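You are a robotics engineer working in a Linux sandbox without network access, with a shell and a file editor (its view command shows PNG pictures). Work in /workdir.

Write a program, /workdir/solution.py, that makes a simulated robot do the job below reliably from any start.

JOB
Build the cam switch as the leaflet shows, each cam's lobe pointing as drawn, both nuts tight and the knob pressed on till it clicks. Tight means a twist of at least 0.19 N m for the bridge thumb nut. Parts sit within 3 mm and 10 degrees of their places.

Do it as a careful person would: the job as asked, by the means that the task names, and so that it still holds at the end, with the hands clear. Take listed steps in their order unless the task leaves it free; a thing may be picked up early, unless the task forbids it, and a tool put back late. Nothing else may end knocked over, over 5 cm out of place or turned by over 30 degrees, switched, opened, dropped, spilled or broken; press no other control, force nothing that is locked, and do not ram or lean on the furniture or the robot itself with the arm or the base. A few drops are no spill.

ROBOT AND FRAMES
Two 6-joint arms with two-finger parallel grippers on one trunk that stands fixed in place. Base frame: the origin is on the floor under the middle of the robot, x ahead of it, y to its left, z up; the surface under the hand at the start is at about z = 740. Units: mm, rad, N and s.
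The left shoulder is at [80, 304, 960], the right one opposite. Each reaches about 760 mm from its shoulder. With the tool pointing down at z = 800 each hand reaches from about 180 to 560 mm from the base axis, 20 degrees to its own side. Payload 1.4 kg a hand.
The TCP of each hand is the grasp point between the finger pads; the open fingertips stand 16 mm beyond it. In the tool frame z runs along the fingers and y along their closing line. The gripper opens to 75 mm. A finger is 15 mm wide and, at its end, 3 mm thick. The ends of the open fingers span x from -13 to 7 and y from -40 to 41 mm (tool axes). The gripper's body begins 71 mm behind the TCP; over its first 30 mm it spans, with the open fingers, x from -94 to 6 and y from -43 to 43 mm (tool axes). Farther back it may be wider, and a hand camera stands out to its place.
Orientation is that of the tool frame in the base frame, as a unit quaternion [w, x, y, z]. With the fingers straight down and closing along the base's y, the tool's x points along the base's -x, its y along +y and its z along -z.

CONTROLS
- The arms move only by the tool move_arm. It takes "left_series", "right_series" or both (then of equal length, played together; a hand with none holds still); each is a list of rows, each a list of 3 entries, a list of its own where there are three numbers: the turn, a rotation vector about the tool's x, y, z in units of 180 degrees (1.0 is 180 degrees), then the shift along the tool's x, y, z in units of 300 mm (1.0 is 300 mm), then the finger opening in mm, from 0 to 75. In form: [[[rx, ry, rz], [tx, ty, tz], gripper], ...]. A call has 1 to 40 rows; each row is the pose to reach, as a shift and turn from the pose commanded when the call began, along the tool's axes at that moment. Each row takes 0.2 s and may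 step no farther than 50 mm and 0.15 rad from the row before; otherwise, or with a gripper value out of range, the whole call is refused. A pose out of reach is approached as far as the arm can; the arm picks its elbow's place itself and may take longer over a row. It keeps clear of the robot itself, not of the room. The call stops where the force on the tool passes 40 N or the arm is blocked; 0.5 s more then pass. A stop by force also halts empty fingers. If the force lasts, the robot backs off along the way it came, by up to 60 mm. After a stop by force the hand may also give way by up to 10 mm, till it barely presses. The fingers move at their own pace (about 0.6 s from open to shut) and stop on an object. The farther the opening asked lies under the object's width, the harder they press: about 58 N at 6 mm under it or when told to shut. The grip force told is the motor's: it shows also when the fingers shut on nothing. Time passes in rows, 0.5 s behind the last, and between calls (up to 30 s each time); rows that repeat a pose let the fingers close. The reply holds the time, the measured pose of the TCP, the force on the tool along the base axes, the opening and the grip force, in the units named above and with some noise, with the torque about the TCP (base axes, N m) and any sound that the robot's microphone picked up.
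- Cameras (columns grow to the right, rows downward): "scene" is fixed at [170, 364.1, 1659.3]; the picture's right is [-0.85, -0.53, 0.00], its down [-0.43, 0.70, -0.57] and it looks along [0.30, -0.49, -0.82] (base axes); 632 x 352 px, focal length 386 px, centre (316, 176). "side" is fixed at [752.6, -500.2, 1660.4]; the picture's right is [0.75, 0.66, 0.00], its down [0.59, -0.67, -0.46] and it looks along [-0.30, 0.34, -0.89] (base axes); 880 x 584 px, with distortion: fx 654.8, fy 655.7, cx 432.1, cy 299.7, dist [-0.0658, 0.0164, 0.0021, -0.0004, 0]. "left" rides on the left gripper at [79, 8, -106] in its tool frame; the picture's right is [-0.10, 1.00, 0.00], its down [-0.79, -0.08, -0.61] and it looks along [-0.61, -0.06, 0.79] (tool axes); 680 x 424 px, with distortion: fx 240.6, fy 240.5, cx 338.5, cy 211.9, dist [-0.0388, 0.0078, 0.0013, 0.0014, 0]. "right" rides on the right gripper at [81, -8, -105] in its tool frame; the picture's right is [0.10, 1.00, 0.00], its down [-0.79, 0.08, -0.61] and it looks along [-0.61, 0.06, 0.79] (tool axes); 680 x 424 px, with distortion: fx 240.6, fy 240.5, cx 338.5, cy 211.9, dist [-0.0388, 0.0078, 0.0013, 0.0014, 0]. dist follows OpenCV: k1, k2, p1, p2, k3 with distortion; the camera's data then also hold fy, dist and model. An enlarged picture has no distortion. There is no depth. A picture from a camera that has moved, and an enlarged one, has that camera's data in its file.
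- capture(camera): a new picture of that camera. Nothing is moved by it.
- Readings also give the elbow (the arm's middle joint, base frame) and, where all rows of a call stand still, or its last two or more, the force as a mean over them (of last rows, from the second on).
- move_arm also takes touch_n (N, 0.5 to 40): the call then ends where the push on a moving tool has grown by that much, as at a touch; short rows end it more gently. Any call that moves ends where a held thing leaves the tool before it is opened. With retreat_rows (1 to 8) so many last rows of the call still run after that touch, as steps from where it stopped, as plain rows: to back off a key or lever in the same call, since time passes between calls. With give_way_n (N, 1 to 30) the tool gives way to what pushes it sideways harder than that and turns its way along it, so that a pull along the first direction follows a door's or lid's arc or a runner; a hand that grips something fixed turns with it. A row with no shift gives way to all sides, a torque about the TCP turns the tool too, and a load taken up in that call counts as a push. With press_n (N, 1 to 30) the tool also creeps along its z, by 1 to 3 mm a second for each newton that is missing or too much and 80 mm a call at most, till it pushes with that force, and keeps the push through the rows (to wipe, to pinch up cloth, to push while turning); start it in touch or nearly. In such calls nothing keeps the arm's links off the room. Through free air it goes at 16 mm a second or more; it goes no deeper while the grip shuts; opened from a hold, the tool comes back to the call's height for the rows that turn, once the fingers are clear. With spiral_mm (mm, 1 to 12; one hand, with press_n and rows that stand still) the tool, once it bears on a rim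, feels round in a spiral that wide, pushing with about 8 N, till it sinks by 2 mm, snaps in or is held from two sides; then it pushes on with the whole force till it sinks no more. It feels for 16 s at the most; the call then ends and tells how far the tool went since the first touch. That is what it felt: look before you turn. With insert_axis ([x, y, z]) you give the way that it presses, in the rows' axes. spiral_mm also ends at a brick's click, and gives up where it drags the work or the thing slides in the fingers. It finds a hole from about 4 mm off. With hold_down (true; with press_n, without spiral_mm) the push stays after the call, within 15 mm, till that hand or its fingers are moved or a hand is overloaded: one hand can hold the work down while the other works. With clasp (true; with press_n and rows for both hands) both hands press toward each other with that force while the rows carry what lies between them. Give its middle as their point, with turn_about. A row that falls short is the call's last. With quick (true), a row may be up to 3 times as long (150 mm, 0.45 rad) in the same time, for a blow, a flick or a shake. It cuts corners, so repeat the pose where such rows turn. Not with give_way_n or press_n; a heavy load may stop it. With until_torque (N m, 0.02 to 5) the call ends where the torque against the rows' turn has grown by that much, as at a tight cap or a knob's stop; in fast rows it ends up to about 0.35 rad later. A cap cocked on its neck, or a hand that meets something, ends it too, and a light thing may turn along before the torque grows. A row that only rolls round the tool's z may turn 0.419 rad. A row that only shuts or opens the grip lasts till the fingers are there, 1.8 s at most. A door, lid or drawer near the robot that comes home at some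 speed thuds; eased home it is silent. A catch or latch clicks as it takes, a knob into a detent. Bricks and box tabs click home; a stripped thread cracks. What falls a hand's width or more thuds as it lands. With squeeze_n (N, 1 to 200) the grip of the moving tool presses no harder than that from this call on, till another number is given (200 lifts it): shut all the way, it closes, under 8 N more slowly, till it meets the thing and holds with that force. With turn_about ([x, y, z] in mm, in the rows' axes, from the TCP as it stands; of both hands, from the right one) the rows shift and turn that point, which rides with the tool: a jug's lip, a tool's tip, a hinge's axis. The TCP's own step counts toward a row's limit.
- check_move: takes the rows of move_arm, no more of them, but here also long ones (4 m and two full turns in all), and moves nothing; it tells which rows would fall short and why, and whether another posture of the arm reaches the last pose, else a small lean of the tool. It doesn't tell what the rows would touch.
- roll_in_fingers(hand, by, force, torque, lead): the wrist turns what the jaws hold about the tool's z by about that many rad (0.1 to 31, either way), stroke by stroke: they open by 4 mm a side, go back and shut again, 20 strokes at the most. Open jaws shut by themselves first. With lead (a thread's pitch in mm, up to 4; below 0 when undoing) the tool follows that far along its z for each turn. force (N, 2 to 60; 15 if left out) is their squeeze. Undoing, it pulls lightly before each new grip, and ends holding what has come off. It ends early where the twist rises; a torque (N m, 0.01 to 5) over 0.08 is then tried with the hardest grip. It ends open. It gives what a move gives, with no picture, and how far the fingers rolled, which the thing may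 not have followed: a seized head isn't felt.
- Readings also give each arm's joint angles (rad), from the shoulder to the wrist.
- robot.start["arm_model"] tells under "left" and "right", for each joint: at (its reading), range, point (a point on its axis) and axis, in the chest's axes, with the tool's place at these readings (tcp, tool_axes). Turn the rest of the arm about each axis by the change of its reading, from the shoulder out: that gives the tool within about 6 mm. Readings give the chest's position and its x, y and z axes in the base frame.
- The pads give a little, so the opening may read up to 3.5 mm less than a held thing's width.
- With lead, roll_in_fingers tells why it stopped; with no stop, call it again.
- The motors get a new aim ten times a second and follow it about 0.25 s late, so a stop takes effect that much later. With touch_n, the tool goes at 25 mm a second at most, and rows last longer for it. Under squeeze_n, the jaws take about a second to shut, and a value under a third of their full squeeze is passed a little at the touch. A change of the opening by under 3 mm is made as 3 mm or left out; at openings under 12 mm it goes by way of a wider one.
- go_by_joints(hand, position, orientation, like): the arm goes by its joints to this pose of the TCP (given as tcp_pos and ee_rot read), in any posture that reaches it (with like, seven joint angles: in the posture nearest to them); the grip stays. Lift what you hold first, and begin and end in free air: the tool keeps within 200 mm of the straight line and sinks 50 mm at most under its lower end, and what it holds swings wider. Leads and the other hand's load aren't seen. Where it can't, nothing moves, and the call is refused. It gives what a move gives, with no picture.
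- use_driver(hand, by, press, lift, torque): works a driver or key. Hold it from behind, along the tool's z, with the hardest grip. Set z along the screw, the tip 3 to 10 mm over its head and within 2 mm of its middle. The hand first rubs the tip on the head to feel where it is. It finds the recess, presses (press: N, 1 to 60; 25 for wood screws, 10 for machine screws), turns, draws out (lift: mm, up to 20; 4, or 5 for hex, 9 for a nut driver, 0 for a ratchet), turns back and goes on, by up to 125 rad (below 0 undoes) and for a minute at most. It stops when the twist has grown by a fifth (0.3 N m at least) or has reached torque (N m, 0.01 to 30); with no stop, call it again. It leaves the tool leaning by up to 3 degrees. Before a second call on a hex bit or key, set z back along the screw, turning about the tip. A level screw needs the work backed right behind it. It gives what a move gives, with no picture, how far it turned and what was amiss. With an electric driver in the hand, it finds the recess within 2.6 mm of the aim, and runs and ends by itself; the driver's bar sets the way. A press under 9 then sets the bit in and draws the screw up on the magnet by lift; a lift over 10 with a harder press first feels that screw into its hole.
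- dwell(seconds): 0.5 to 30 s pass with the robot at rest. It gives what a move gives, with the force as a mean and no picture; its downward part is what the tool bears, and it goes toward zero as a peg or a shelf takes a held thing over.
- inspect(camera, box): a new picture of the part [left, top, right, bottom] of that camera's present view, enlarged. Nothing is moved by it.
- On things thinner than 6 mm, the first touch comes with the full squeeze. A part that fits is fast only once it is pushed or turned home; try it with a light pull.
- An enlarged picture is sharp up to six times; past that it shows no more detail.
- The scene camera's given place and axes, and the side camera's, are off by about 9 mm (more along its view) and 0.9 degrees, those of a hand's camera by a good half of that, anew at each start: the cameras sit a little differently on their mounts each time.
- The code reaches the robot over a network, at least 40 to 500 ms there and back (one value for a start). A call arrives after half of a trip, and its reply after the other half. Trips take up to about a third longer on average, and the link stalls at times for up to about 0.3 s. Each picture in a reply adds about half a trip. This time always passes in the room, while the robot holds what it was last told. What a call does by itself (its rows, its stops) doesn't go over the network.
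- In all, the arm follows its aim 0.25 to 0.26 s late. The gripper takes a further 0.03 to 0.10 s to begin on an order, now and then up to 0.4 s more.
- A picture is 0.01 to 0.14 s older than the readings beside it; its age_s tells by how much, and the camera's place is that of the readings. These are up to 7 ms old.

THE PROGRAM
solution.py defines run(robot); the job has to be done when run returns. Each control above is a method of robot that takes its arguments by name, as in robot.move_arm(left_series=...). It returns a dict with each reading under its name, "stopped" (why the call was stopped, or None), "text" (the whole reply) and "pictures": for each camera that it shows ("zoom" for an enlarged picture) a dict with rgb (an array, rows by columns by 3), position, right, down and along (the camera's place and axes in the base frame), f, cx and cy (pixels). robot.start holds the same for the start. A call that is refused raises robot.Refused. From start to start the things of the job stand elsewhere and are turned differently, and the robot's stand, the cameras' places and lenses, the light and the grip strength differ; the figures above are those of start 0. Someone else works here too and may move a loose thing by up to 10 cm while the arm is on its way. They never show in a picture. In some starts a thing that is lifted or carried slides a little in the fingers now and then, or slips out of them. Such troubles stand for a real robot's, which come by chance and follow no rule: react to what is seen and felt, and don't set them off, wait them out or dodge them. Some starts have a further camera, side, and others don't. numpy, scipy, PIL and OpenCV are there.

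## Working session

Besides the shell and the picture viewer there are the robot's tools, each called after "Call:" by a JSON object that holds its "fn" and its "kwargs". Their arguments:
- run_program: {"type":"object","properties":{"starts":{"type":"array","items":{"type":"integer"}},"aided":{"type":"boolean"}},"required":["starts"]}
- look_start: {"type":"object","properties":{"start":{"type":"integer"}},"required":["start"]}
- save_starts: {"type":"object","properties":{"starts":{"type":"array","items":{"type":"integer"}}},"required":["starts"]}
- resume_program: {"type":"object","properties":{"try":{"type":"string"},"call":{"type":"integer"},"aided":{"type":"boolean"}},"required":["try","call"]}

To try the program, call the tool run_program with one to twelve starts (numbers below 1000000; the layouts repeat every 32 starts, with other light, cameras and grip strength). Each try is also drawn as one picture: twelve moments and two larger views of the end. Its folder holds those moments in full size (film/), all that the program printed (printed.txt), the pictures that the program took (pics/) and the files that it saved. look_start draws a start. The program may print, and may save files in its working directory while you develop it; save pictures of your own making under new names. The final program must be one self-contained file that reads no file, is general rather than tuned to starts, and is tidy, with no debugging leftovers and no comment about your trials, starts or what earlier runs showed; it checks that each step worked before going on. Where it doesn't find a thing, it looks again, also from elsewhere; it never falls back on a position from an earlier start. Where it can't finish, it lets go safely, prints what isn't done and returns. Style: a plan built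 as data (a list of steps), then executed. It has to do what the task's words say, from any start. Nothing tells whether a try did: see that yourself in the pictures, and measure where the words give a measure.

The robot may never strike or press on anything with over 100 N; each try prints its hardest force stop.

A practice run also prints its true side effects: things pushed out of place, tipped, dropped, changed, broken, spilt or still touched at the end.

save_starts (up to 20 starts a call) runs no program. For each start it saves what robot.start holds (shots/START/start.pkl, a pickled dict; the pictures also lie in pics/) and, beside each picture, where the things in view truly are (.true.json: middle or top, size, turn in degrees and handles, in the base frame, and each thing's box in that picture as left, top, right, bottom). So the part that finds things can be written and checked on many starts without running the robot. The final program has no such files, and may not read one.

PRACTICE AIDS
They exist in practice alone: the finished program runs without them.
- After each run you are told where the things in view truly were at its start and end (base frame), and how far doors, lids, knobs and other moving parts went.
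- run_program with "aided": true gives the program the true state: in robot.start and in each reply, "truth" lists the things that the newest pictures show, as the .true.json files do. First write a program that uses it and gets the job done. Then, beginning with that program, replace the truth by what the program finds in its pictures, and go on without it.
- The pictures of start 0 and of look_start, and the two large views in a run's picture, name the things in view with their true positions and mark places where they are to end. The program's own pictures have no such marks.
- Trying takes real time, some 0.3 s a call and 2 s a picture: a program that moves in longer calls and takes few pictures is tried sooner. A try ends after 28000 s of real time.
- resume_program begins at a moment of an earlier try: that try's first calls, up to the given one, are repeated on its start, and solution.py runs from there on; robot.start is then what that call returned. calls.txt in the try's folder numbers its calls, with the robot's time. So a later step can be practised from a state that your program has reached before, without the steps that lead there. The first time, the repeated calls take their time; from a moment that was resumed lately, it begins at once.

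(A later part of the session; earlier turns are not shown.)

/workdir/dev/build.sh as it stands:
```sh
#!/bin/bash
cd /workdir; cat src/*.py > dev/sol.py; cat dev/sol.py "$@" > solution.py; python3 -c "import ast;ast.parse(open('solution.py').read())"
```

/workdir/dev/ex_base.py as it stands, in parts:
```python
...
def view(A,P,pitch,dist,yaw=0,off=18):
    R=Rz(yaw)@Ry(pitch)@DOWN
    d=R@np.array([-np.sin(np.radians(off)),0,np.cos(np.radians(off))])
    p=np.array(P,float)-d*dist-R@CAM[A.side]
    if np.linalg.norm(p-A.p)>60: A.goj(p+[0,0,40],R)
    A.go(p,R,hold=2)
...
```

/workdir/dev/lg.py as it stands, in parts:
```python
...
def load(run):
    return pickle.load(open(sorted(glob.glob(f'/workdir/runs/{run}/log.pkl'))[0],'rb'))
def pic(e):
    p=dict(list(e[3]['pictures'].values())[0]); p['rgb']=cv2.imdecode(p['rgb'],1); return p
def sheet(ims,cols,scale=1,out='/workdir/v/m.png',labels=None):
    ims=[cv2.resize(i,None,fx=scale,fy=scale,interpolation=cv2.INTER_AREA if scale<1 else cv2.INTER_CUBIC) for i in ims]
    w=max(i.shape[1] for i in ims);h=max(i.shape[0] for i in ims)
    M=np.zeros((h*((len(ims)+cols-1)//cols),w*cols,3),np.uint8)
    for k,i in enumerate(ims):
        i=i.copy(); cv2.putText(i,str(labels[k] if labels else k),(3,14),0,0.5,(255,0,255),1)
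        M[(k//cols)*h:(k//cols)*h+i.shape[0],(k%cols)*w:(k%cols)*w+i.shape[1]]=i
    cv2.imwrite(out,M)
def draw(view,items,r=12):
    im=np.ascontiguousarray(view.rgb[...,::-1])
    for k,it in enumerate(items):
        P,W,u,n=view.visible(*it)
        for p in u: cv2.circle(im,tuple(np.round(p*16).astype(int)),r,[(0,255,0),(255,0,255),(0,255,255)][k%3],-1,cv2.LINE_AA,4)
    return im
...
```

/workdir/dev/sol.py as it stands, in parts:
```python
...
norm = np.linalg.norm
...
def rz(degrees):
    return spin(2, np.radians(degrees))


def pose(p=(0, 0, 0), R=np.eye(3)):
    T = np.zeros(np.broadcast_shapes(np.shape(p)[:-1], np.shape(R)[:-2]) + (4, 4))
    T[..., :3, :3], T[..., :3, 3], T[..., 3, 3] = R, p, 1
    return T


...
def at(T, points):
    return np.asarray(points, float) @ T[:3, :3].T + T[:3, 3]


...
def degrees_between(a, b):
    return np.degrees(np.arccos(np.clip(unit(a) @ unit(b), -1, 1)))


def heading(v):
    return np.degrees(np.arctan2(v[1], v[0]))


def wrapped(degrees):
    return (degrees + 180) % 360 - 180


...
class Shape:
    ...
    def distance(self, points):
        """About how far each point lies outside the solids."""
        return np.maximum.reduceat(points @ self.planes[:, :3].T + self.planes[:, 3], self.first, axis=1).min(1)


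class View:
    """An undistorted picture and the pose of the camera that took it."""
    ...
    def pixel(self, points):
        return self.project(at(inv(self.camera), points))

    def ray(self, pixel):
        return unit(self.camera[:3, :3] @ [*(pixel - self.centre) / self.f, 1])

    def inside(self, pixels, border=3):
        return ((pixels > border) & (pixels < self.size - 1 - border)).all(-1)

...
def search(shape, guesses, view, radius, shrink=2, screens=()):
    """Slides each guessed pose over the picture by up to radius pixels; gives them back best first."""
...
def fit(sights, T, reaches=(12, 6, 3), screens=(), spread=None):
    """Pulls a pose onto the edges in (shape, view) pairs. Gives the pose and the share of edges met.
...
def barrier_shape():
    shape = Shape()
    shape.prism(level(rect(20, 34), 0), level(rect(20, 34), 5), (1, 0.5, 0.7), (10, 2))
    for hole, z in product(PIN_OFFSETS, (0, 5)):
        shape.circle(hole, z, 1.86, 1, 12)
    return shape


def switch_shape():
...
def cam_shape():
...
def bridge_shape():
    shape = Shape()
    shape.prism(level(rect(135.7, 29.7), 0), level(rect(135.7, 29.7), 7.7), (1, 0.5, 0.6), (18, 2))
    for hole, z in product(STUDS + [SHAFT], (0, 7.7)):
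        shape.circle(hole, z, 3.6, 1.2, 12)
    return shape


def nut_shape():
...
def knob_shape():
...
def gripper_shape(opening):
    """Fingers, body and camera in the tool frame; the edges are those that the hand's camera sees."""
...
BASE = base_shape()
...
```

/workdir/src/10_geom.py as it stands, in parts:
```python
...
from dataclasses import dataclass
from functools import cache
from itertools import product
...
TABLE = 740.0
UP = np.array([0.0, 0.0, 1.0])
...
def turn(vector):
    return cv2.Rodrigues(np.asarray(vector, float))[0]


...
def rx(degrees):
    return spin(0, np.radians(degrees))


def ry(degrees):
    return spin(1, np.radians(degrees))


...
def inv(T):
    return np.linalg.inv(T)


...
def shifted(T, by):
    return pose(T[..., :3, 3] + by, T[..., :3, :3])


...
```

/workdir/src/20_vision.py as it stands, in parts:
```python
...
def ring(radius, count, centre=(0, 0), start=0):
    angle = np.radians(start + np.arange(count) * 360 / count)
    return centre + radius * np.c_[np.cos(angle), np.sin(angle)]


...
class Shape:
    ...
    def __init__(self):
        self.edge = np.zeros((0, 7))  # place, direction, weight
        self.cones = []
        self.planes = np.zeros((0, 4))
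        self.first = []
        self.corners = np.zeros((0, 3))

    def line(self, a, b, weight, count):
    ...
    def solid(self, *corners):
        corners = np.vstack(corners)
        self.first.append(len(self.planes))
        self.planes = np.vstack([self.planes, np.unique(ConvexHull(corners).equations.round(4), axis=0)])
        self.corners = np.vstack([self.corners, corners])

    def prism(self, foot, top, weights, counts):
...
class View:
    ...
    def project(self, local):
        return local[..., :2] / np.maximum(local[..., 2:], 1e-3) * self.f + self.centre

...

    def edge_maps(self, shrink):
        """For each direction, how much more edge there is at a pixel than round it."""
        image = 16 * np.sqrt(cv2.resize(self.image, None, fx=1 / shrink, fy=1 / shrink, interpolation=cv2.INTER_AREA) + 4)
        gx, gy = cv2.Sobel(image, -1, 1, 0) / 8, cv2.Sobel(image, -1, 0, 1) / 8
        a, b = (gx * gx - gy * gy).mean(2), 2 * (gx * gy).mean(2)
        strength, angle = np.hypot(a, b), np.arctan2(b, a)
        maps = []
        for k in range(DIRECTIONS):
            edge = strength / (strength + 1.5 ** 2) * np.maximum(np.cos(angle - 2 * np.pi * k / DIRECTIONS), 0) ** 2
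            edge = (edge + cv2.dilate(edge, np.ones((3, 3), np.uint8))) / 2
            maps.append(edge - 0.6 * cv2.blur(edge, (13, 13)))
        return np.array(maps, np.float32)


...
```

View /workdir/v/m.png

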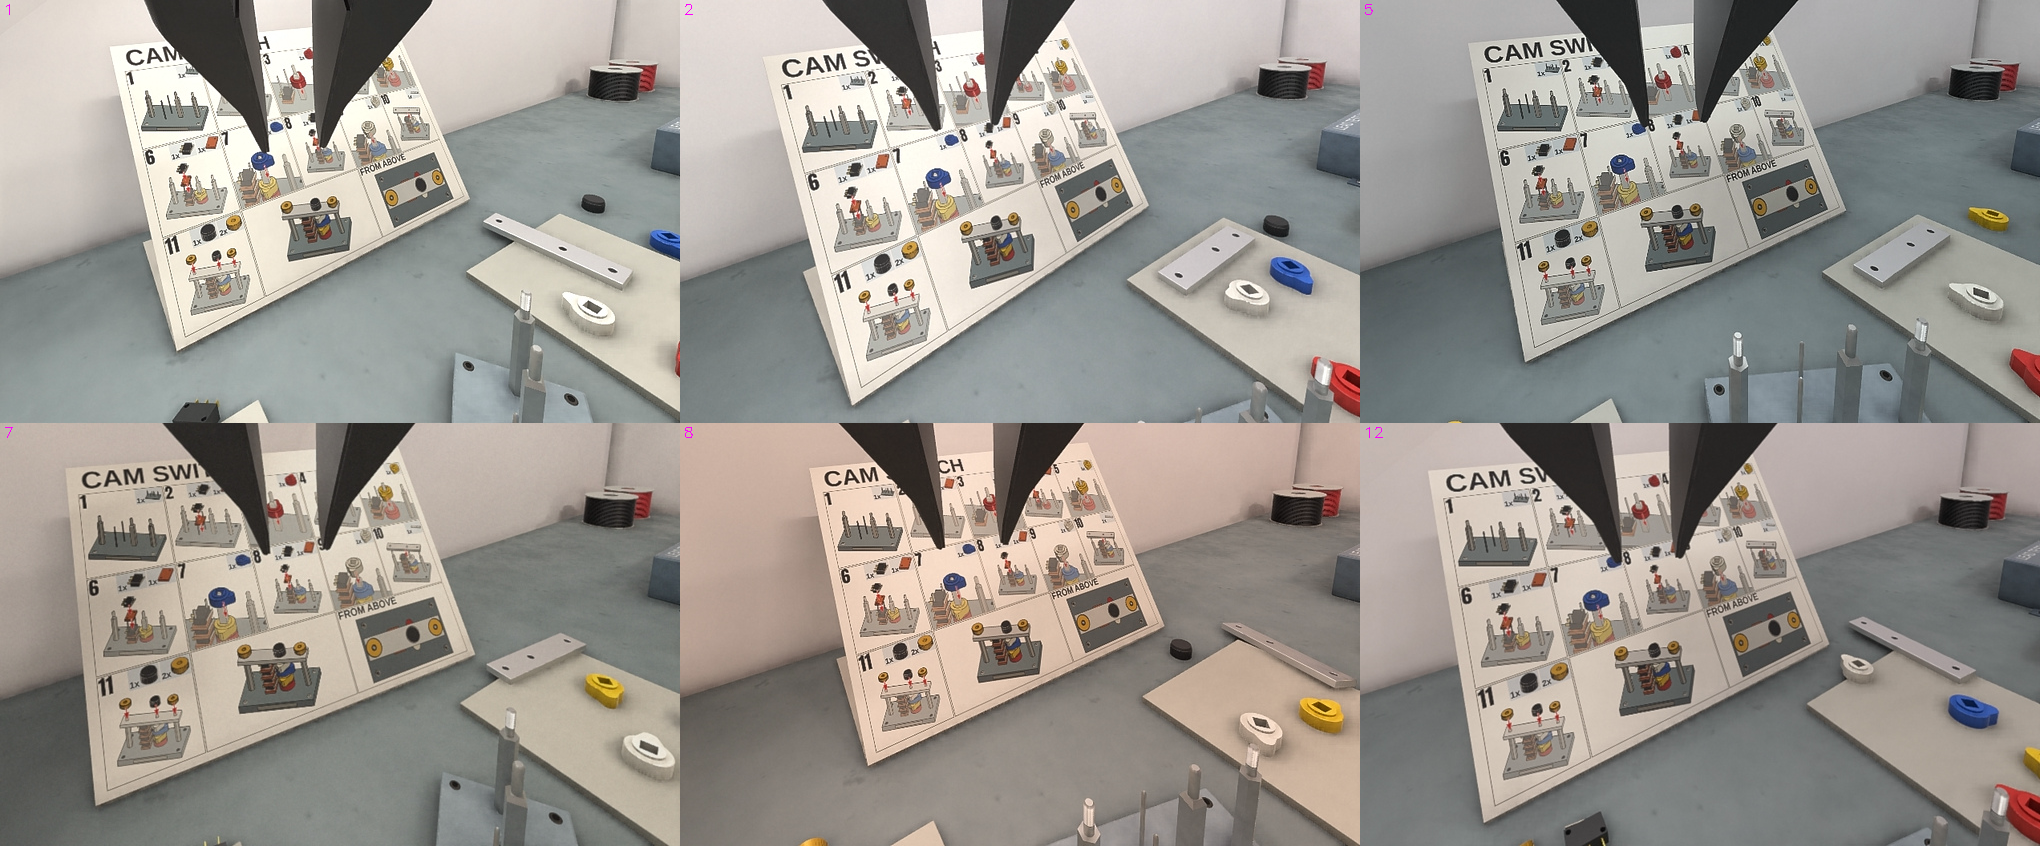

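View /workdir/v/m2.png

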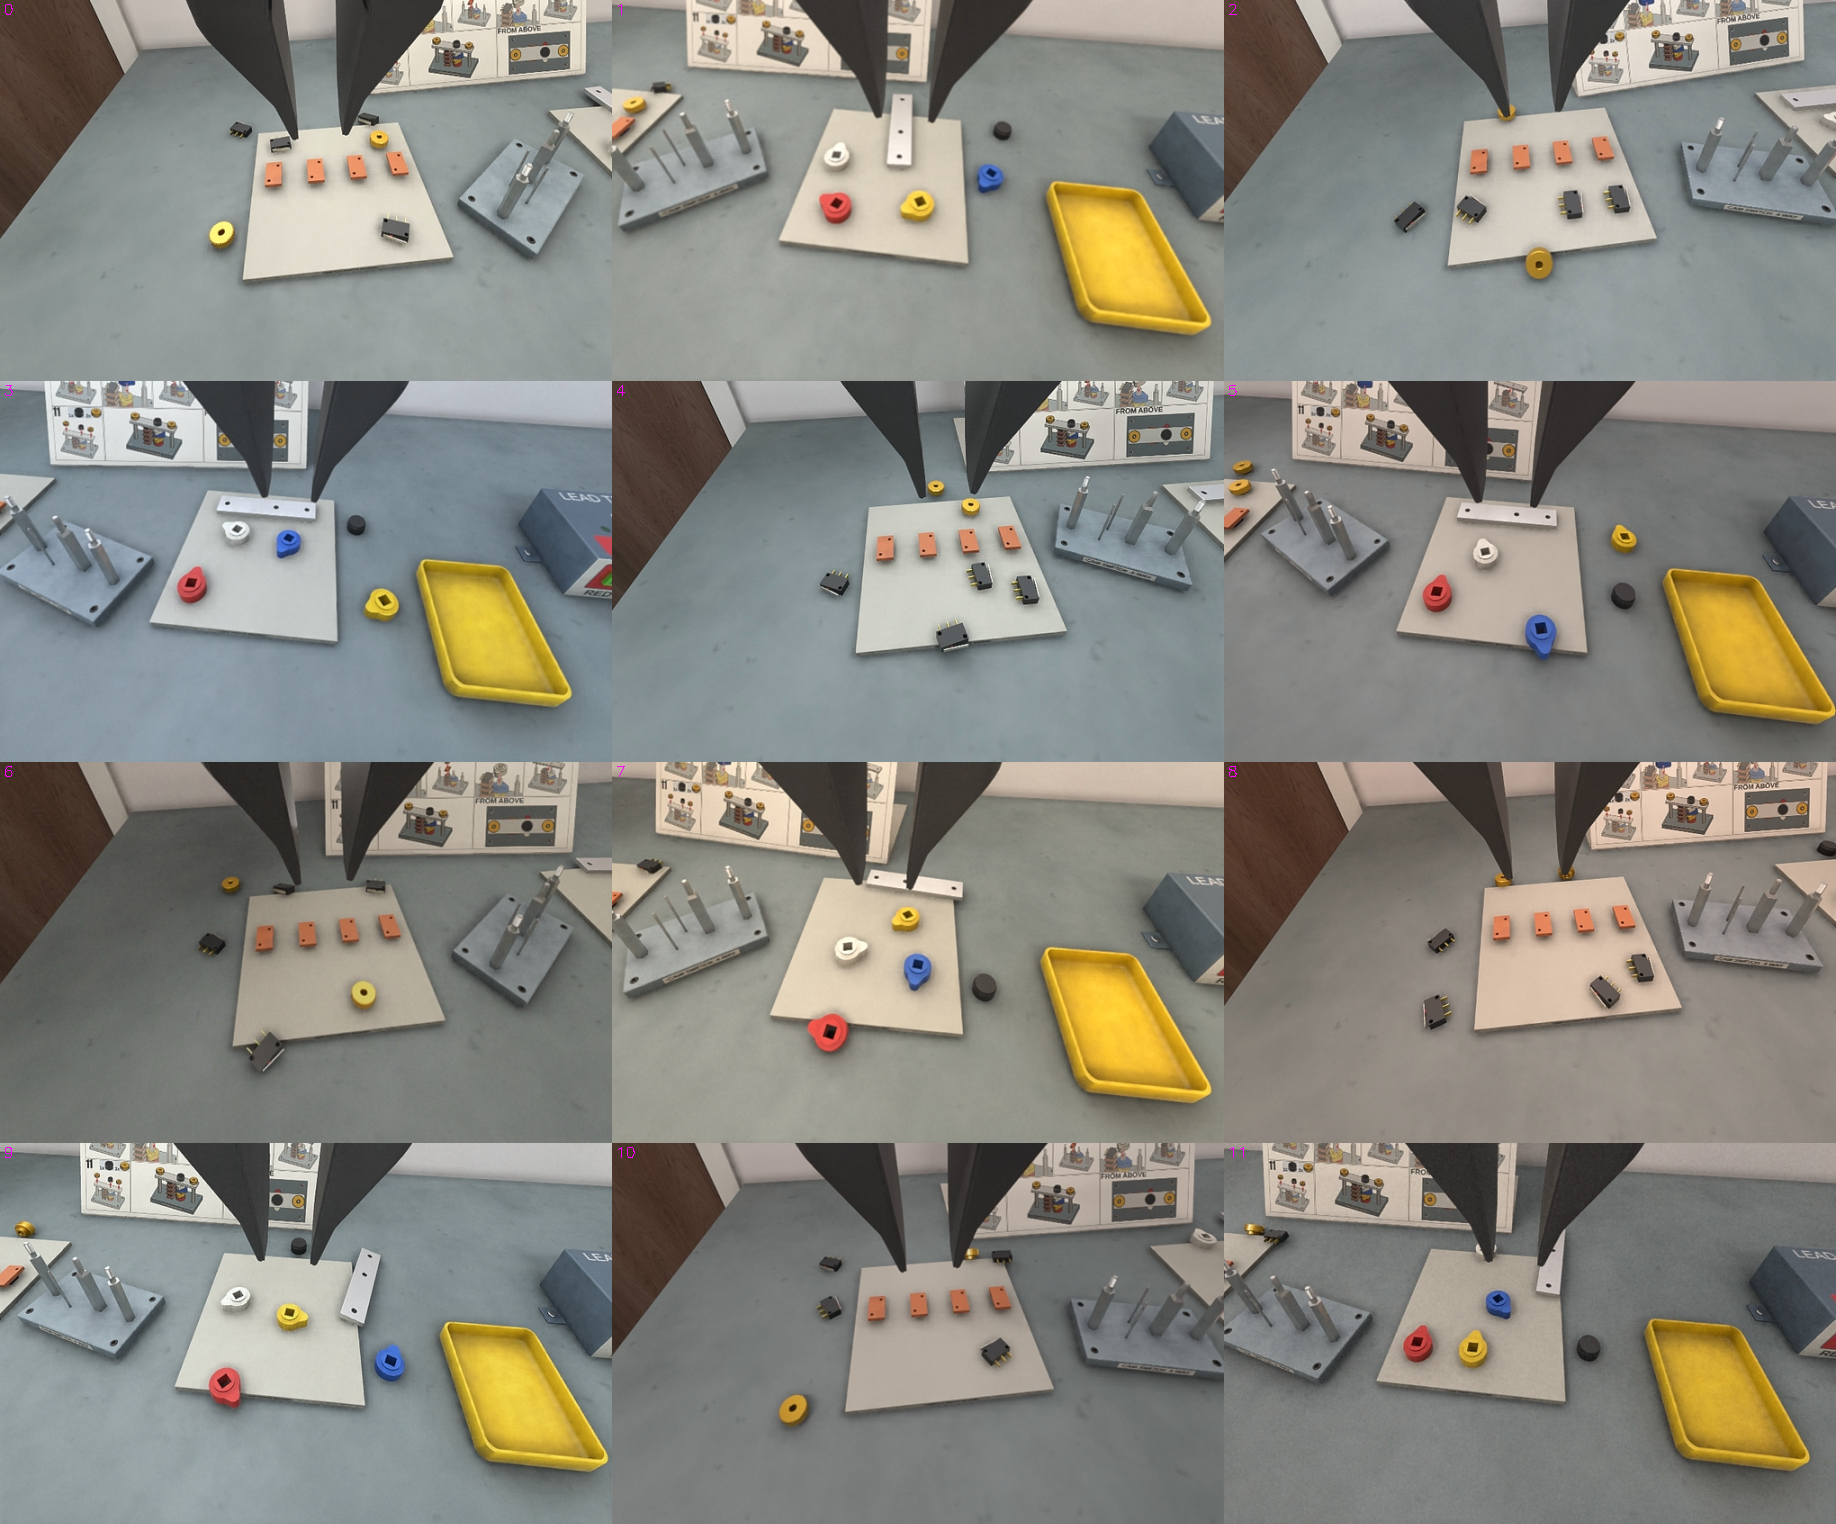

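```bash
cd /workdir; cat > dev/d1.py <<'E'
from lg import *
import collections
S=collections.defaultdict(list)
for n in (1,2,5,7,8,12,13,15,18,19):
    st,L=load(f'016_start{n}'); tr=[e for e in L if e[1]=='note' and 'truth' in e[2]][0][2]['truth']
    for i,e in enumerate(L):
        if e[1]=='inspect' and e[0]=='zone':
            nt=L[i+1][2]; v=View(pic(e),nt['cam']); y0=nt['base'][1,3]+(255 if nt['side']=='left' else -255)
            lg=np.log(v.image+6)
            def col(P):
                u=v.pixel(np.array(P,float)); u=u[v.inside(u)].round().astype(int); return np.median(lg[u[:,1],u[:,0]],0)
            tab=col([(x,y0+y,740) for x in range(350,700,8) for y in range(-200,200,8)])
            S['table'].append(tab); S['board'].append(col([(x,y0+y-np.sign(y0)*40,748) for x in range(460,620,8) for y in range(-50,50,8)])-tab)
            S['near'].append(col([(x,y0+y,740) for x in range(340,400,8) for y in range(-200,200,8)])-tab)
        if e[1]=='inspect' and e[0]=='zoom':
            nt=L[i+1][2]; t=nt['t']; v=View(pic(e),nt['cam']); lg=np.log(v.image+6); nm=t['name']
            K={'nut':nut_shape,'lever':switch_shape,'cam':cam_shape,'switch bridge':bridge_shape}; sh=[f for k,f in K.items() if k in nm][0]()
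            c=v.camera[:3,3]+v.ray(v.size/2)*norm(np.array(t['centre'])-v.camera[:3,3])
            if t['tilt'] or t['centre'][0]>625: continue
            T=pose(c-[0,0,6],rz(t['yaw'])); T=search(sh,[T],v,90)[0]; T,sc=fit([(sh,v)],T,(10,5,3))
            S['score '+nm].append([sc])
            if sc>0.5:
                P=np.random.default_rng(0).uniform(sh.corners.min(0),sh.corners.max(0),(600,3)); P=P[sh.distance(P)<-1]; S[nm].append(col(at(T,P))-tab)
for k,v in S.items():
    v=np.array(v)
    if v.shape[1]==1: print(k,np.sort(v[:,0])); continue
    w=np.c_[v.mean(1),v[:,0]-v[:,2],v[:,1]-(v[:,0]+v[:,2])/2]; print(k,len(v),w.mean(0),w.std(0),w.min(0),w.max(0))
E
cd dev; python3 d1.py
```

```text
table 20 [4.94 0.   0.02] [0.09 0.07 0.01] [ 4.74 -0.13  0.  ] [5.08 0.13 0.04]
board 20 [ 0.28  0.13 -0.01] [0.02 0.02 0.  ] [ 0.24  0.1  -0.02] [ 0.31  0.16 -0.  ]
near 20 [ 0.02 -0.02 -0.  ] [0.01 0.01 0.  ] [-0.   -0.03 -0.01] [ 0.05 -0.    0.01]
score lever switch [0.75 0.76 0.76 0.76 0.77 0.78 0.78 0.79 0.79 0.79 0.8  0.8  0.8  0.8  0.81 0.81 0.81 0.81 0.81 0.82 0.82 0.82 0.83 0.83 0.83 0.84 0.84 0.85 0.85 0.85]
lever switch 30 [-0.53  0.04 -0.03] [0.13 0.01 0.  ] [-0.92  0.02 -0.04] [-0.36  0.05 -0.02]
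score bridge thumb nut [0.56 0.68 0.69 0.69 0.69 0.69 0.69 0.7  0.7 ]
bridge thumb nut 9 [0.08 1.14 0.33] [0.13 0.24 0.04] [-0.04  0.7   0.26] [0.36 1.33 0.37]
score red cam [0.79 0.8  0.8  0.8  0.81 0.82 0.82 0.82 0.82]
red cam 9 [-0.23  1.   -0.48] [0.08 0.06 0.02] [-0.32  0.92 -0.51] [-0.09  1.08 -0.44]
score yellow cam [0.81 0.82 0.82 0.83 0.83 0.84 0.84 0.85 0.87]
yellow cam 9 [-0.    1.32  0.44] [0.06 0.11 0.04] [-0.1   1.18  0.4 ] [0.11 1.54 0.54]
score blue cam [0.78 0.79 0.8  0.8  0.81 0.81 0.81 0.85 0.85]
blue cam 9 [-0.21 -0.94 -0.12] [0.09 0.04 0.01] [-0.38 -0.98 -0.13] [-0.09 -0.85 -0.1 ]
score white cam [0.78 0.78 0.79 0.8  0.8  0.81 0.82 0.83 0.86]
white cam 9 [ 0.46  0.1  -0.01] [0.08 0.02 0.  ] [ 0.36  0.05 -0.02] [ 0.6   0.13 -0.01]
score switch bridge [0.79 0.84 0.85 0.87 0.87]
switch bridge 5 [ 0.4   0.05 -0.04] [0.08 0.01 0.  ] [ 0.27  0.04 -0.04] [ 0.52  0.06 -0.03]
```

```bash
cd /workdir; cat > src/27_kinds.py <<'E'
# ---------------------------------------------------------------- the kinds of parts

PAD = np.array([1.5, 0, 10.5])  # the middle of the pads' ends in the tool frame
ROLLS = np.arange(0, 360, 6)
ALONG_X, ALONG_Y, ALONG_Z = rz(90), rz(0), rx(90)  # frames whose y is a closing line
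ROUND = rz(np.arange(0, 360, 15))


@dataclass(frozen=True, eq=False)
class Kind:
    name: str
    shape: Shape
    tone: tuple  # brightness, red against blue and green against both, as logarithms relative to the table's
    tolerance: tuple
    area: float  # as seen from above
    jaws: list  # (middle, closing line, width, cost)
    spins: np.ndarray  # poses in its own frame that look and serve alike
    faces: list  # (turn, degrees by which it may be off and still drop onto that face)

    @cached_property
    def middle(self):
        return (self.shape.corners.min(0) + self.shape.corners.max(0)) / 2

    @cached_property
    def radius(self):
        return norm(self.shape.corners - self.middle, axis=1).max()

    @cached_property
    def grips(self):
        """Tool poses in the part's frame, by jaw, side and roll."""
        return np.array([pose(middle) @ pose(R=line @ side @ ry(ROLLS)) @ pose(-PAD)
                         for middle, line, _, _ in self.jaws for side in rz([0, 180])])

    def lowest(self, T):
        return at(T, self.shape.corners)[:, 2].min()

    def lying(self, place, R):
        """The pose in which it is turned by R and stands on a place."""
        T = pose(place - R @ self.middle, R)
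        return shifted(T, UP * (place[2] - self.lowest(T)))


def cam_kind(colour, tone, tolerance=(0.25, 0.3, 0.12)):
    jaws = [((3.6, 0, 6), ALONG_X, 37.2, 0)] + [((0, 0, 6), rz(skew), 30, 0.1 * bool(skew)) for skew in (0, -25, 25)]
    return Kind(f"{colour} cam", cam_shape(), tone, tolerance, 900, jaws, pose(R=rz([0])), [(rx(0), 24), (rx(180), 12)])


DARK = (-0.65, 0.04, -0.03), (0.22, 0.12, 0.06)
TIPPED = [(rx(0), 24), (ry(90), 12), (ry(-90), 12), (rx(180), 24)]
BARRIER = Kind("barrier", barrier_shape(), (0.1, 0.8, -0.12), (0.25, 0.25, 0.08), 720,
               [((0, 0, 2.5), ALONG_Y, 34, 0), ((0, 0, 2.5), ALONG_X, 20, 0.2)], pose(R=rz([0, 180])),
               [(rx(0), 24), (rx(180), 24)])
SWITCH = Kind("switch", switch_shape(), *DARK, 600,
              [((0, 0, 5), ALONG_Y, 27.7, 0), ((-2.5, 0, 5), ALONG_X, 25, 1.5)], pose(R=rz([0])),
              [(rx(0), 24), (rx(180), 24)])
RED_CAM = cam_kind("red", (-0.23, 1.0, -0.48))
YELLOW_CAM = cam_kind("yellow", (0, 1.32, 0.44))
BLUE_CAM = cam_kind("blue", (-0.21, -0.94, -0.12))
WHITE_CAM = cam_kind("white", (0.52, 0.09, -0.01), (0.08, 0.06, 0.04))
BRIDGE = Kind("bridge", bridge_shape(), (0.42, 0.04, -0.04), (0.13, 0.035, 0.04), 4000,
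              [((x, 0, 3.85), ALONG_Y, 29.7, cost) for x, cost in ((-12, 0), (-33, 0.6), (33, 0.6))],
              pose([(0, 0, 0), (0, 0, 7.7)], rx([0, 180])), [(rx(0), 12)])
NUT = Kind("thumb nut", nut_shape(), (0.05, 1.1, 0.3), (0.35, 0.35, 0.12), 560,
           [((0, 0, 10), ALONG_Y, 24.4, 0), ((0, 0, 7.2), ALONG_Z, 14.3, 0.5)], pose(R=ROUND),
           TIPPED + [(ry(47), 0), (ry(-47), 0)])
KNOB = Kind("knob", knob_shape(), *DARK, 600,
            [((0, 0, 11), ALONG_Y, 22, 0), ((0, 0, 9), ALONG_Z, 18, 0.5)], pose(R=ROUND), TIPPED)


E
sed -i 's/^from functools import cache$/from functools import cache, cached_property/' src/10_geom.py
cat > src/60_find.py <<'E'
# ---------------------------------------------------------------- finding parts

CELL = 2.0
BOARD, CLUTTER = 8.0, 28.0  # heights of the boards, and the most that a loose thing reaches, over the table
GOOD_FIT = 0.5


def tones_of(view):
    red, green, blue = np.moveaxis(np.log(view.image + 6), -1, 0)
    return np.dstack([(red + green + blue) / 3, red - blue, green - (red + blue) / 2])


def silhouette(view, shape, T, grow=1):
    mask = np.zeros(view.size[::-1], np.uint8)
    for corners in shape.pieces:
        local = at(inv(view.camera) @ T, corners)
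        if local[:, 2].min() > 5:
            cv2.fillConvexPoly(mask, cv2.convexHull(view.project(local).round().astype(np.int32)), 1)
    return cv2.dilate(mask, np.ones((2 * grow + 1,) * 2, np.uint8)) > 0


class Survey:
    """What a wide picture tells of a stretch of the table: where things are and how high they stand."""

    def __init__(self, view, screens, middle):
        self.view, self.origin = view, np.array([290, middle - 340])
        self.grid = self.origin + CELL * np.stack(np.mgrid[:220, :340], -1)
        self.hidden = np.any([silhouette(view, *screen, 3) for screen in screens], axis=0)
        tones = tones_of(view)
        self.table_tone = np.median(self.flat(tones, 0)[self.flat(~self.hidden, 0) > 0], axis=0)
        self.tones = tones - self.table_tone

    def flat(self, image, height):
        """The picture laid out on the grid as if all in it were at that height."""
        pixels = self.view.pixel(np.dstack([self.grid, np.full(self.grid.shape[:2], TABLE + height)]))
        return cv2.remap(image.astype(np.float32), pixels.astype(np.float32), None, cv2.INTER_LINEAR)

    def spots(self, kind):
        """Places that have the kind's colour over about its area, the likeliest first."""
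        alike = (norm((self.tones - kind.tone) / kind.tolerance, axis=-1) < 1.9) & ~self.hidden
        mask = ndimage.binary_opening(ndimage.binary_closing(self.flat(alike, 13) > 0.5), np.ones((3, 3)))
        labels, count = ndimage.label(mask)
        spots = []
        for label in range(1, count + 1):
            cells = self.grid[labels == label]
            share, place = len(cells) * CELL ** 2 / kind.area, cells.mean(0)
            if 0.12 < share < 6 and place[0] < 705:
                spots.append((max(abs(np.log(share)), 0.5) + place[0] / 1000, np.r_[place, TABLE + 13]))
        return [place for _, place in sorted(spots, key=lambda spot: spot[0])]

    def heights(self, without=None):
        """Heights over the table of the ground and of all that stands on it, leaving one (shape, pose) out."""
        bright, warm, green = np.moveaxis(cv2.blur(self.tones, (3, 3)), -1, 0)
        bare = (np.abs(green) < 0.07) & (warm > -0.1) & (warm < 0.24) & (bright > -0.4) & (bright < 0.22 + 1.5 * warm)
        unknown = self.hidden | (silhouette(self.view, *without, 3) if without else False)
        thing = ndimage.binary_opening(~bare & ~unknown, np.ones((3, 3)))
        nearest = ndimage.distance_transform_edt(~bare | unknown, return_distances=False, return_indices=True)
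        board = ndimage.binary_opening((warm > 0.075)[tuple(nearest)], np.ones((9, 9)))
        ground = BOARD * (self.flat(board, BOARD) > 0.5)
        top, standing = ground.copy(), np.ones(ground.shape, bool)
        for height in np.arange(4, CLUTTER + 1, 4):
            standing &= (height <= ground) | (self.flat(thing, height) > 0.5)
            top[standing] = np.maximum(top[standing], height)
        return ground, top

    def cells(self, points):
        index = ((points[..., :2] - self.origin) / CELL).round().astype(int)
        return tuple(np.moveaxis(np.clip(index, 0, np.array(self.grid.shape[:2]) - 1), -1, 0))


def has_colour(kind, view, T, table_tone):
    inner = at(T, kind.middle + 0.6 * (kind.shape.corners - kind.middle))
    pixels = view.pixel(inner)
    x, y = pixels[view.inside(pixels)].round().astype(int).T
    return len(x) > 3 and norm((np.median(tones_of(view)[y, x], 0) - table_tone - kind.tone) / kind.tolerance) < 3.5


def recognise(kind, view, place, radius, screens):
    """Tries every way that the part may lie or lean near a place. Gives the best pose and its score."""
    scale = view.f / norm(place - view.camera[:3, 3])
    round_part = len(kind.spins) > 2
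    step = 4 if kind.radius > 40 else 12
    leans = [turn(np.radians(angle) * np.r_[way, 0]) for angle in ((10,) if kind.radius > 40 else (20, 38))
             for way in ring(1, 8)]
    yaws = rz(np.arange(0, 360, step))
    groups = [(0, yaws[:1] if round_part else yaws), (0.02, leans if round_part else [a @ b for a in leans for b in yaws])]
    groups += [(0.04, yaws @ face) for face, _ in kind.faces[1:]]
    found = []
    for doubt, turns in groups:
        guesses = [pose(place - R @ kind.middle, R) for R in turns]
        for T in search(kind.shape, guesses, view, radius * scale, max(2, round(scale / 1.7)), screens)[:4]:
            T, score = fit([(kind.shape, view)], T, (9, 5, 3, 3), screens, [30] * 3 + [12] * 3)
            found.append((T, score - doubt))
        if max([score for _, score in found], default=0) > 0.8:
            break
    return max(found, key=lambda item: item[1], default=(None, 0))


E
python3 - <<'E'
s=open('/workdir/src/20_vision.py').read()
s=s.replace("        self.corners = np.zeros((0, 3))\n","        self.pieces = []\n        self.corners = np.zeros((0, 3))\n")
s=s.replace("        self.corners = np.vstack([self.corners, corners])\n","        self.pieces.append(corners)\n        self.corners = np.vstack(self.pieces)\n")
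s=s.replace("    def edge_maps(self, shrink):","    @cache\n    def edge_maps(self, shrink):") if False else s
open('/workdir/src/20_vision.py','w').write(s)
E
dev/build.sh; cat > dev/d2.py <<'E'
from lg import *
import time
ims=[]
KS=[BARRIER,SWITCH,NUT,RED_CAM,YELLOW_CAM,BLUE_CAM,WHITE_CAM,BRIDGE,KNOB]
for n in map(int,sys.argv[1:]):
    st,L=load(f'016_start{n}'); tr=[e for e in L if e[1]=='note' and 'truth' in e[2]][0][2]['truth']
    for i,e in enumerate(L):
        if e[1]=='inspect' and e[0]=='zone':
            nt=L[i+1][2]; v=View(pic(e),nt['cam']); y0=nt['base'][1,3]+(255 if nt['side']=='left' else -255); t=time.time()
            S=Survey(v,[(gripper_shape(nt['width']),nt['tool']),(BASE,nt['base'])],y0); g,h=S.heights()
            im=S.flat(v.rgb,10).astype(np.uint8)[...,::-1].copy(); hm=cv2.applyColorMap((h*9).astype(np.uint8),cv2.COLORMAP_VIRIDIS)
            im=cv2.resize(im,None,fx=1.5,fy=1.5); hm=cv2.resize(hm,None,fx=1.5,fy=1.5,interpolation=0)
            for k,l in zip(KS,'bsnRYBWgk'):
                if (nt['side']=='left')!=(l in 'bsn'): continue
                for j,p in enumerate(S.spots(k)):
                    c=(p[:2]-S.origin)/CELL*1.5; cv2.putText(im,l+str(j),(int(c[1])+KS.index(k)%3*6-6,int(c[0])+KS.index(k)%3*6),0,0.4,(255,0,255),1)
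            ims+=[im,hm]
sheet(ims,4,1)
E
cd dev; python3 d2.py 1 2 7 8 12
```

```text
(no output)
```

View /workdir/v/m.png

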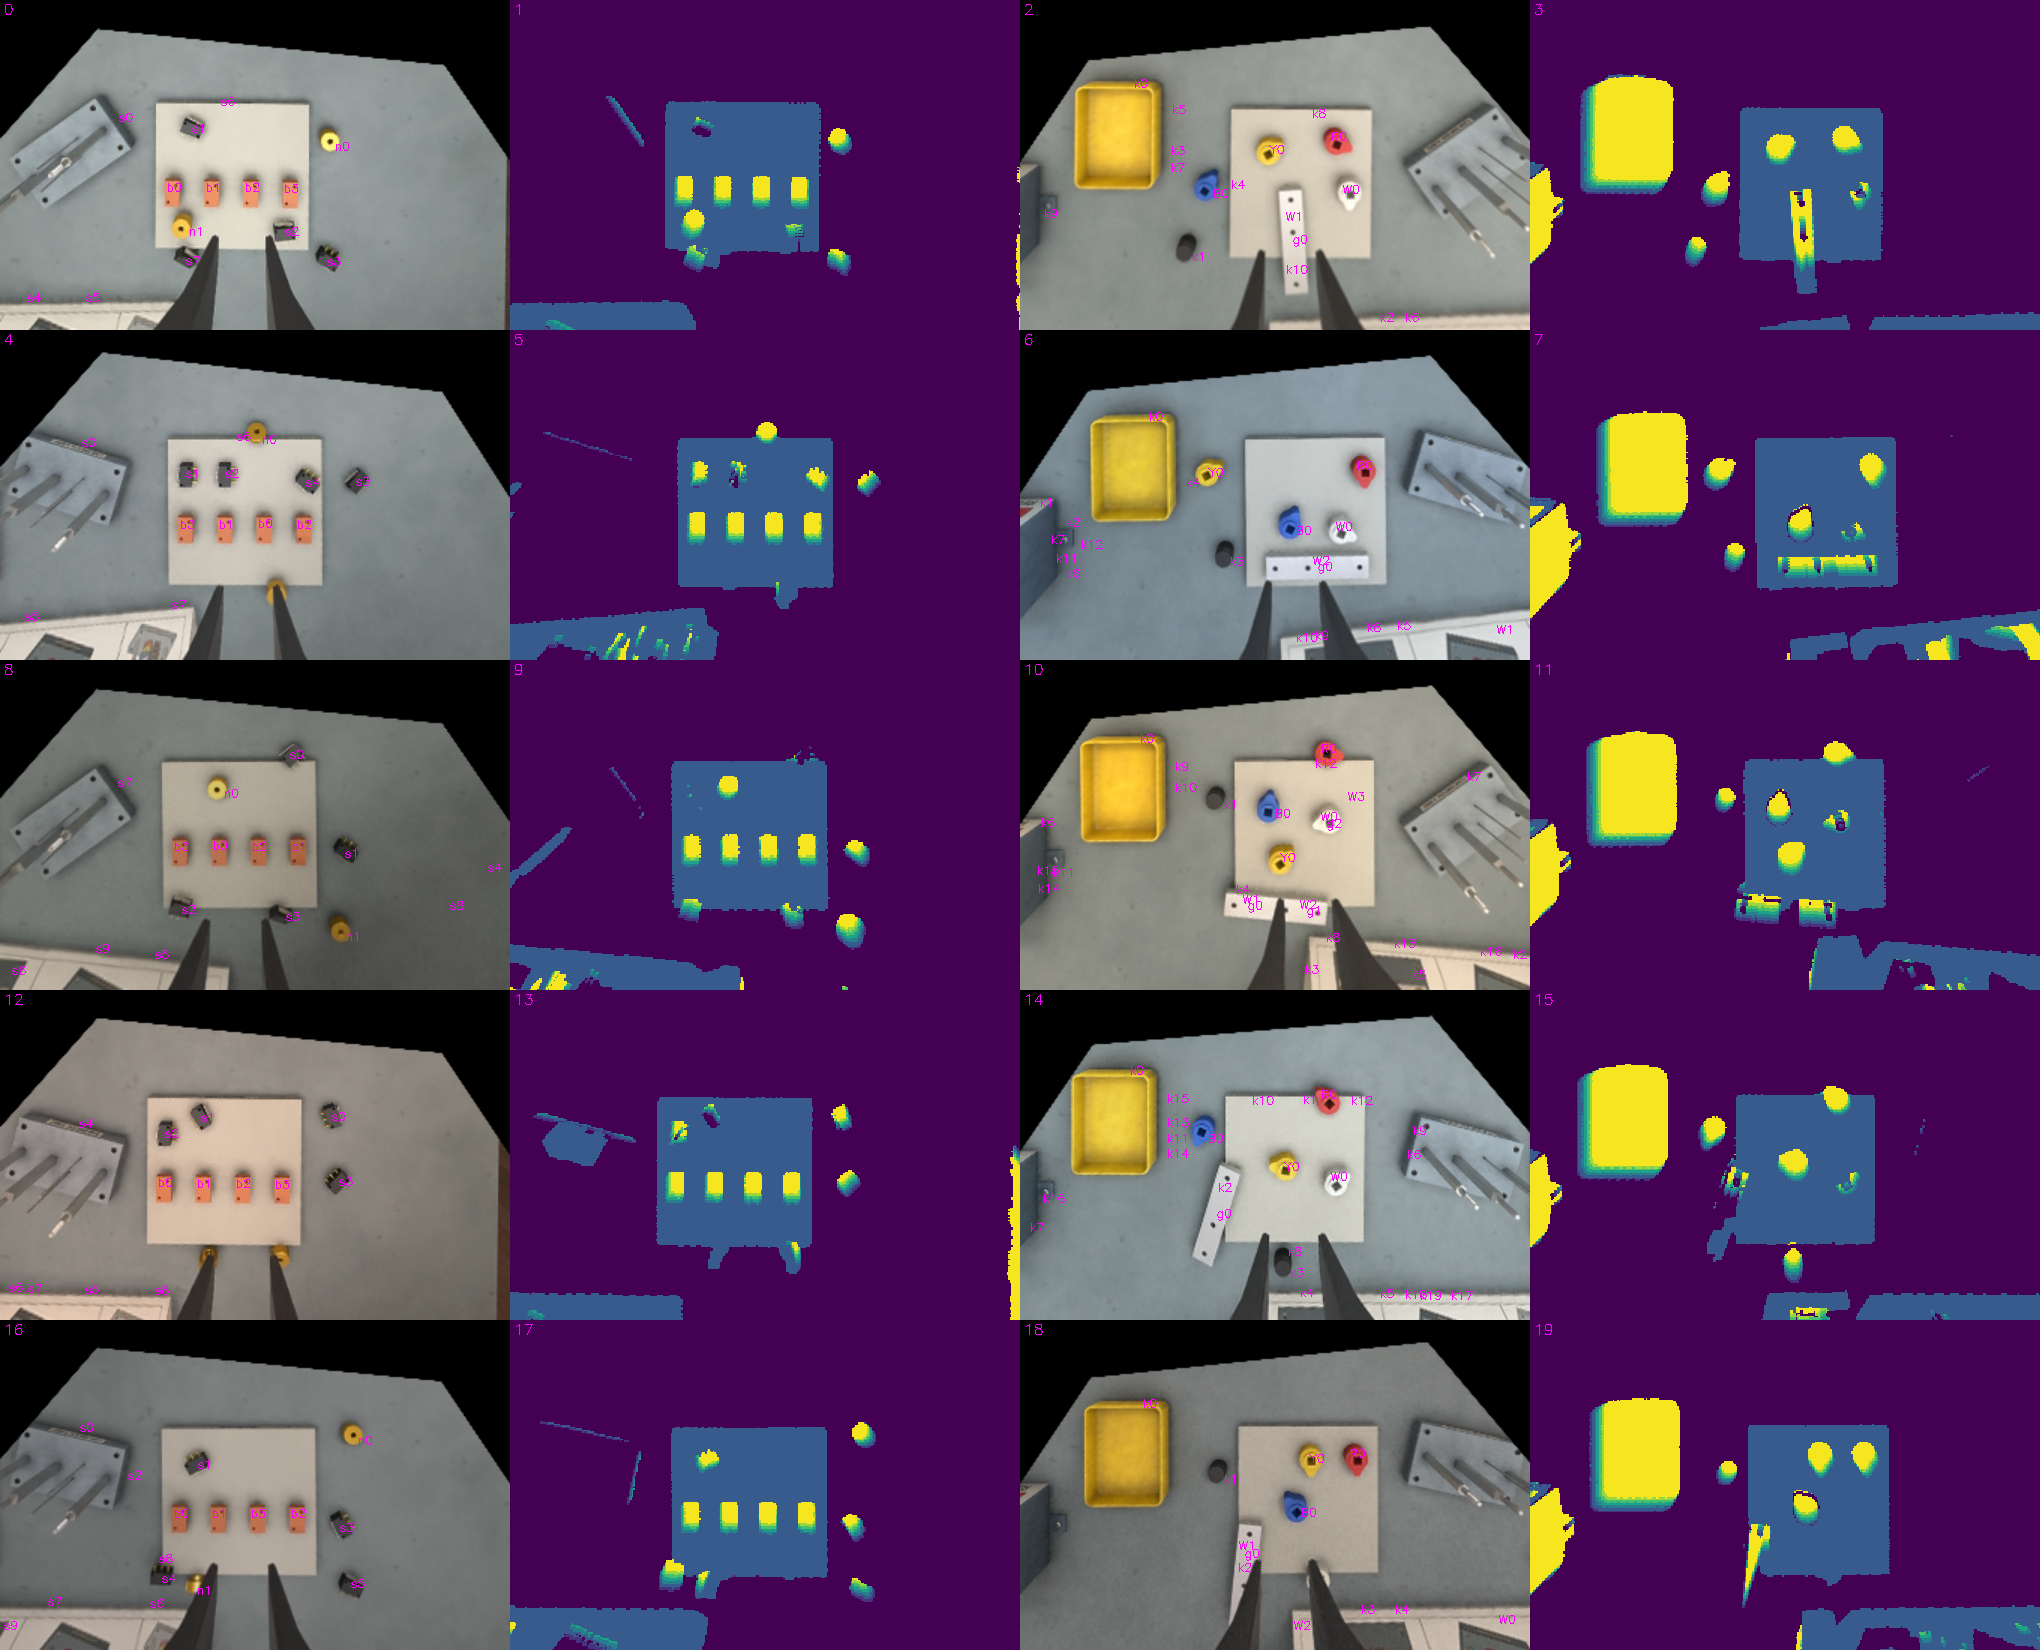

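```bash
cd /workdir; python3 - <<'E'
s=open('/workdir/src/60_find.py').read()
s=s.replace("np.mgrid[:220, :340]","np.mgrid[:245, :340]")
s=s.replace('''            share, place = len(cells) * CELL ** 2 / kind.area, cells.mean(0)
            if 0.12 < share < 6 and place[0] < 705:
                spots.append((max(abs(np.log(share)), 0.5) + place[0] / 1000, np.r_[place, TABLE + 13]))
''','''            share, place = len(cells) * CELL ** 2 / kind.area, cells.mean(0)
            thin = np.log(8 / min(8, depth[labels == label].max()))
            if 0.12 < share < 6 and place[0] < 700:
                spots.append((max(abs(np.log(share)), 0.5) + 2 * thin + place[0] / 500, np.r_[place, TABLE + 13]))
''')
s=s.replace('''        mask = ndimage.binary_opening(ndimage.binary_closing(self.flat(alike, 13) > 0.5), np.ones((3, 3)))
        labels, count = ndimage.label(mask)
''','''        mask = ndimage.binary_fill_holes(ndimage.binary_closing(self.flat(alike, 13) > 0.5))
        mask = ndimage.binary_opening(mask, np.ones((4, 4)))
        (labels, count), depth = ndimage.label(mask), CELL * ndimage.distance_transform_edt(mask)
''')
a=s.index('        bright, warm, green'); b=s.index('        nearest =')
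s=s[:a]+'''        bright, warm, green = np.moveaxis(cv2.blur(self.tones, (3, 3)), -1, 0)
        contrast = bright - cv2.medianBlur(np.uint8(np.clip(bright * 100 + 128, 0, 255)), 61) / 100 + 1.28
        bare = (np.abs(green) < 0.07) & (warm > -0.1) & (warm < 0.24) & (bright > -0.6) & (contrast > -0.33)
        bare &= (contrast < 0.09) | ((warm > 0.1) & (bright < 0.38))
        unknown = self.hidden | (silhouette(self.view, *without, 3) if without else False)
        thing = ndimage.binary_closing(ndimage.binary_opening(~bare & ~unknown, np.ones((4, 4))), np.ones((7, 7)))
        bare &= ~ndimage.binary_dilation(thing, iterations=3)
'''+s[b:]
s=s.replace('''        return ground, top
''','''        leaflet = ndimage.binary_opening((top > 0) & (self.grid[..., 0] > 660), np.ones((18, 18)))
        return ground, top + LEAFLET_SLOPE * CELL * np.cumsum(leaflet, 0)
''').replace("GOOD_FIT =","LEAFLET_SLOPE = 2.2\nGOOD_FIT =")
open('/workdir/src/60_find.py','w').write(s)
E
dev/build.sh; cd dev; sed -i 's/(h\*9).astype/np.minimum(h*8,255).astype/; s/sheet(ims,4,1)/sheet(ims,4,0.8)/' d2.py; python3 d2.py 1 2 7 8; cat > d3.py <<'E'
from lg import *
import time
K={'nut':NUT,'lever':SWITCH,'red':RED_CAM,'yellow':YELLOW_CAM,'blue':BLUE_CAM,'white':WHITE_CAM,'switch bridge':BRIDGE}
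ims=[];lab=[];ts=[];scs=[]
for n in map(int,sys.argv[1:]):
    st,L=load(f'016_start{n}')
    for i,e in enumerate(L):
        if e[1]=='inspect' and e[0]=='zone': z=L[i+1][2]; scr=[(gripper_shape(z['width']),z['tool'])]
        if e[1]=='inspect' and e[0]=='zoom':
            nt=L[i+1][2]; t=nt['t']; v=View(pic(e),nt['cam']); k=[f for a,f in K.items() if a in t['name']][0]
            c=np.array(t['centre'])+z['base'][:3,3]-z['B'][:3,3]; t0=time.time()
            T,sc=recognise(k,v,c,40 if k is BRIDGE else 20,scr); ts.append(time.time()-t0); scs.append(sc)
            tilt=degrees_between(T[:3,2],UP); dy=wrapped(heading(T[:3,0])-t['yaw']); d=at(T,k.middle)-c
            if k is NUT: dy=0
            bad=abs(tilt-t['tilt'])>5 or abs(dy)>6 or sc<0.55
            if bad or t['tilt']>30:
                print(n,t['name'],t['centre'],'T',t['tilt'],'->',round(tilt),'dy',round(dy),d,round(sc,2),'BAD'*bad); ims.append(draw(v,[(k.shape,T,scr)],24)[::-1,::-1]); lab.append(f'{n} {sc:.2f}')
print(np.mean(ts),max(ts),np.percentile(scs,[5,25,50,75]))
sheet(ims[:20],5,0.55,'/workdir/v/m2.png',lab)
E
python3 d3.py 1 2 5 7 8 12 13 15 18 19
```

```text
Traceback (most recent call last):
  File "/workdir/dev/d3.py", line 17, in <module>
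    print(n,t['name'],t['centre'],'T',t['tilt'],'->',round(tilt),'dy',round(dy),d,round(sc,2),'BAD'*bad); ims.append(draw(v,[(k.shape,T,scr)],24)[::-1,::-1]); lab.append(f'{n} {sc:.2f}')
                                                                                              ~~~~~^~~~
TypeError: can't multiply sequence by non-int of type 'numpy.bool'
```

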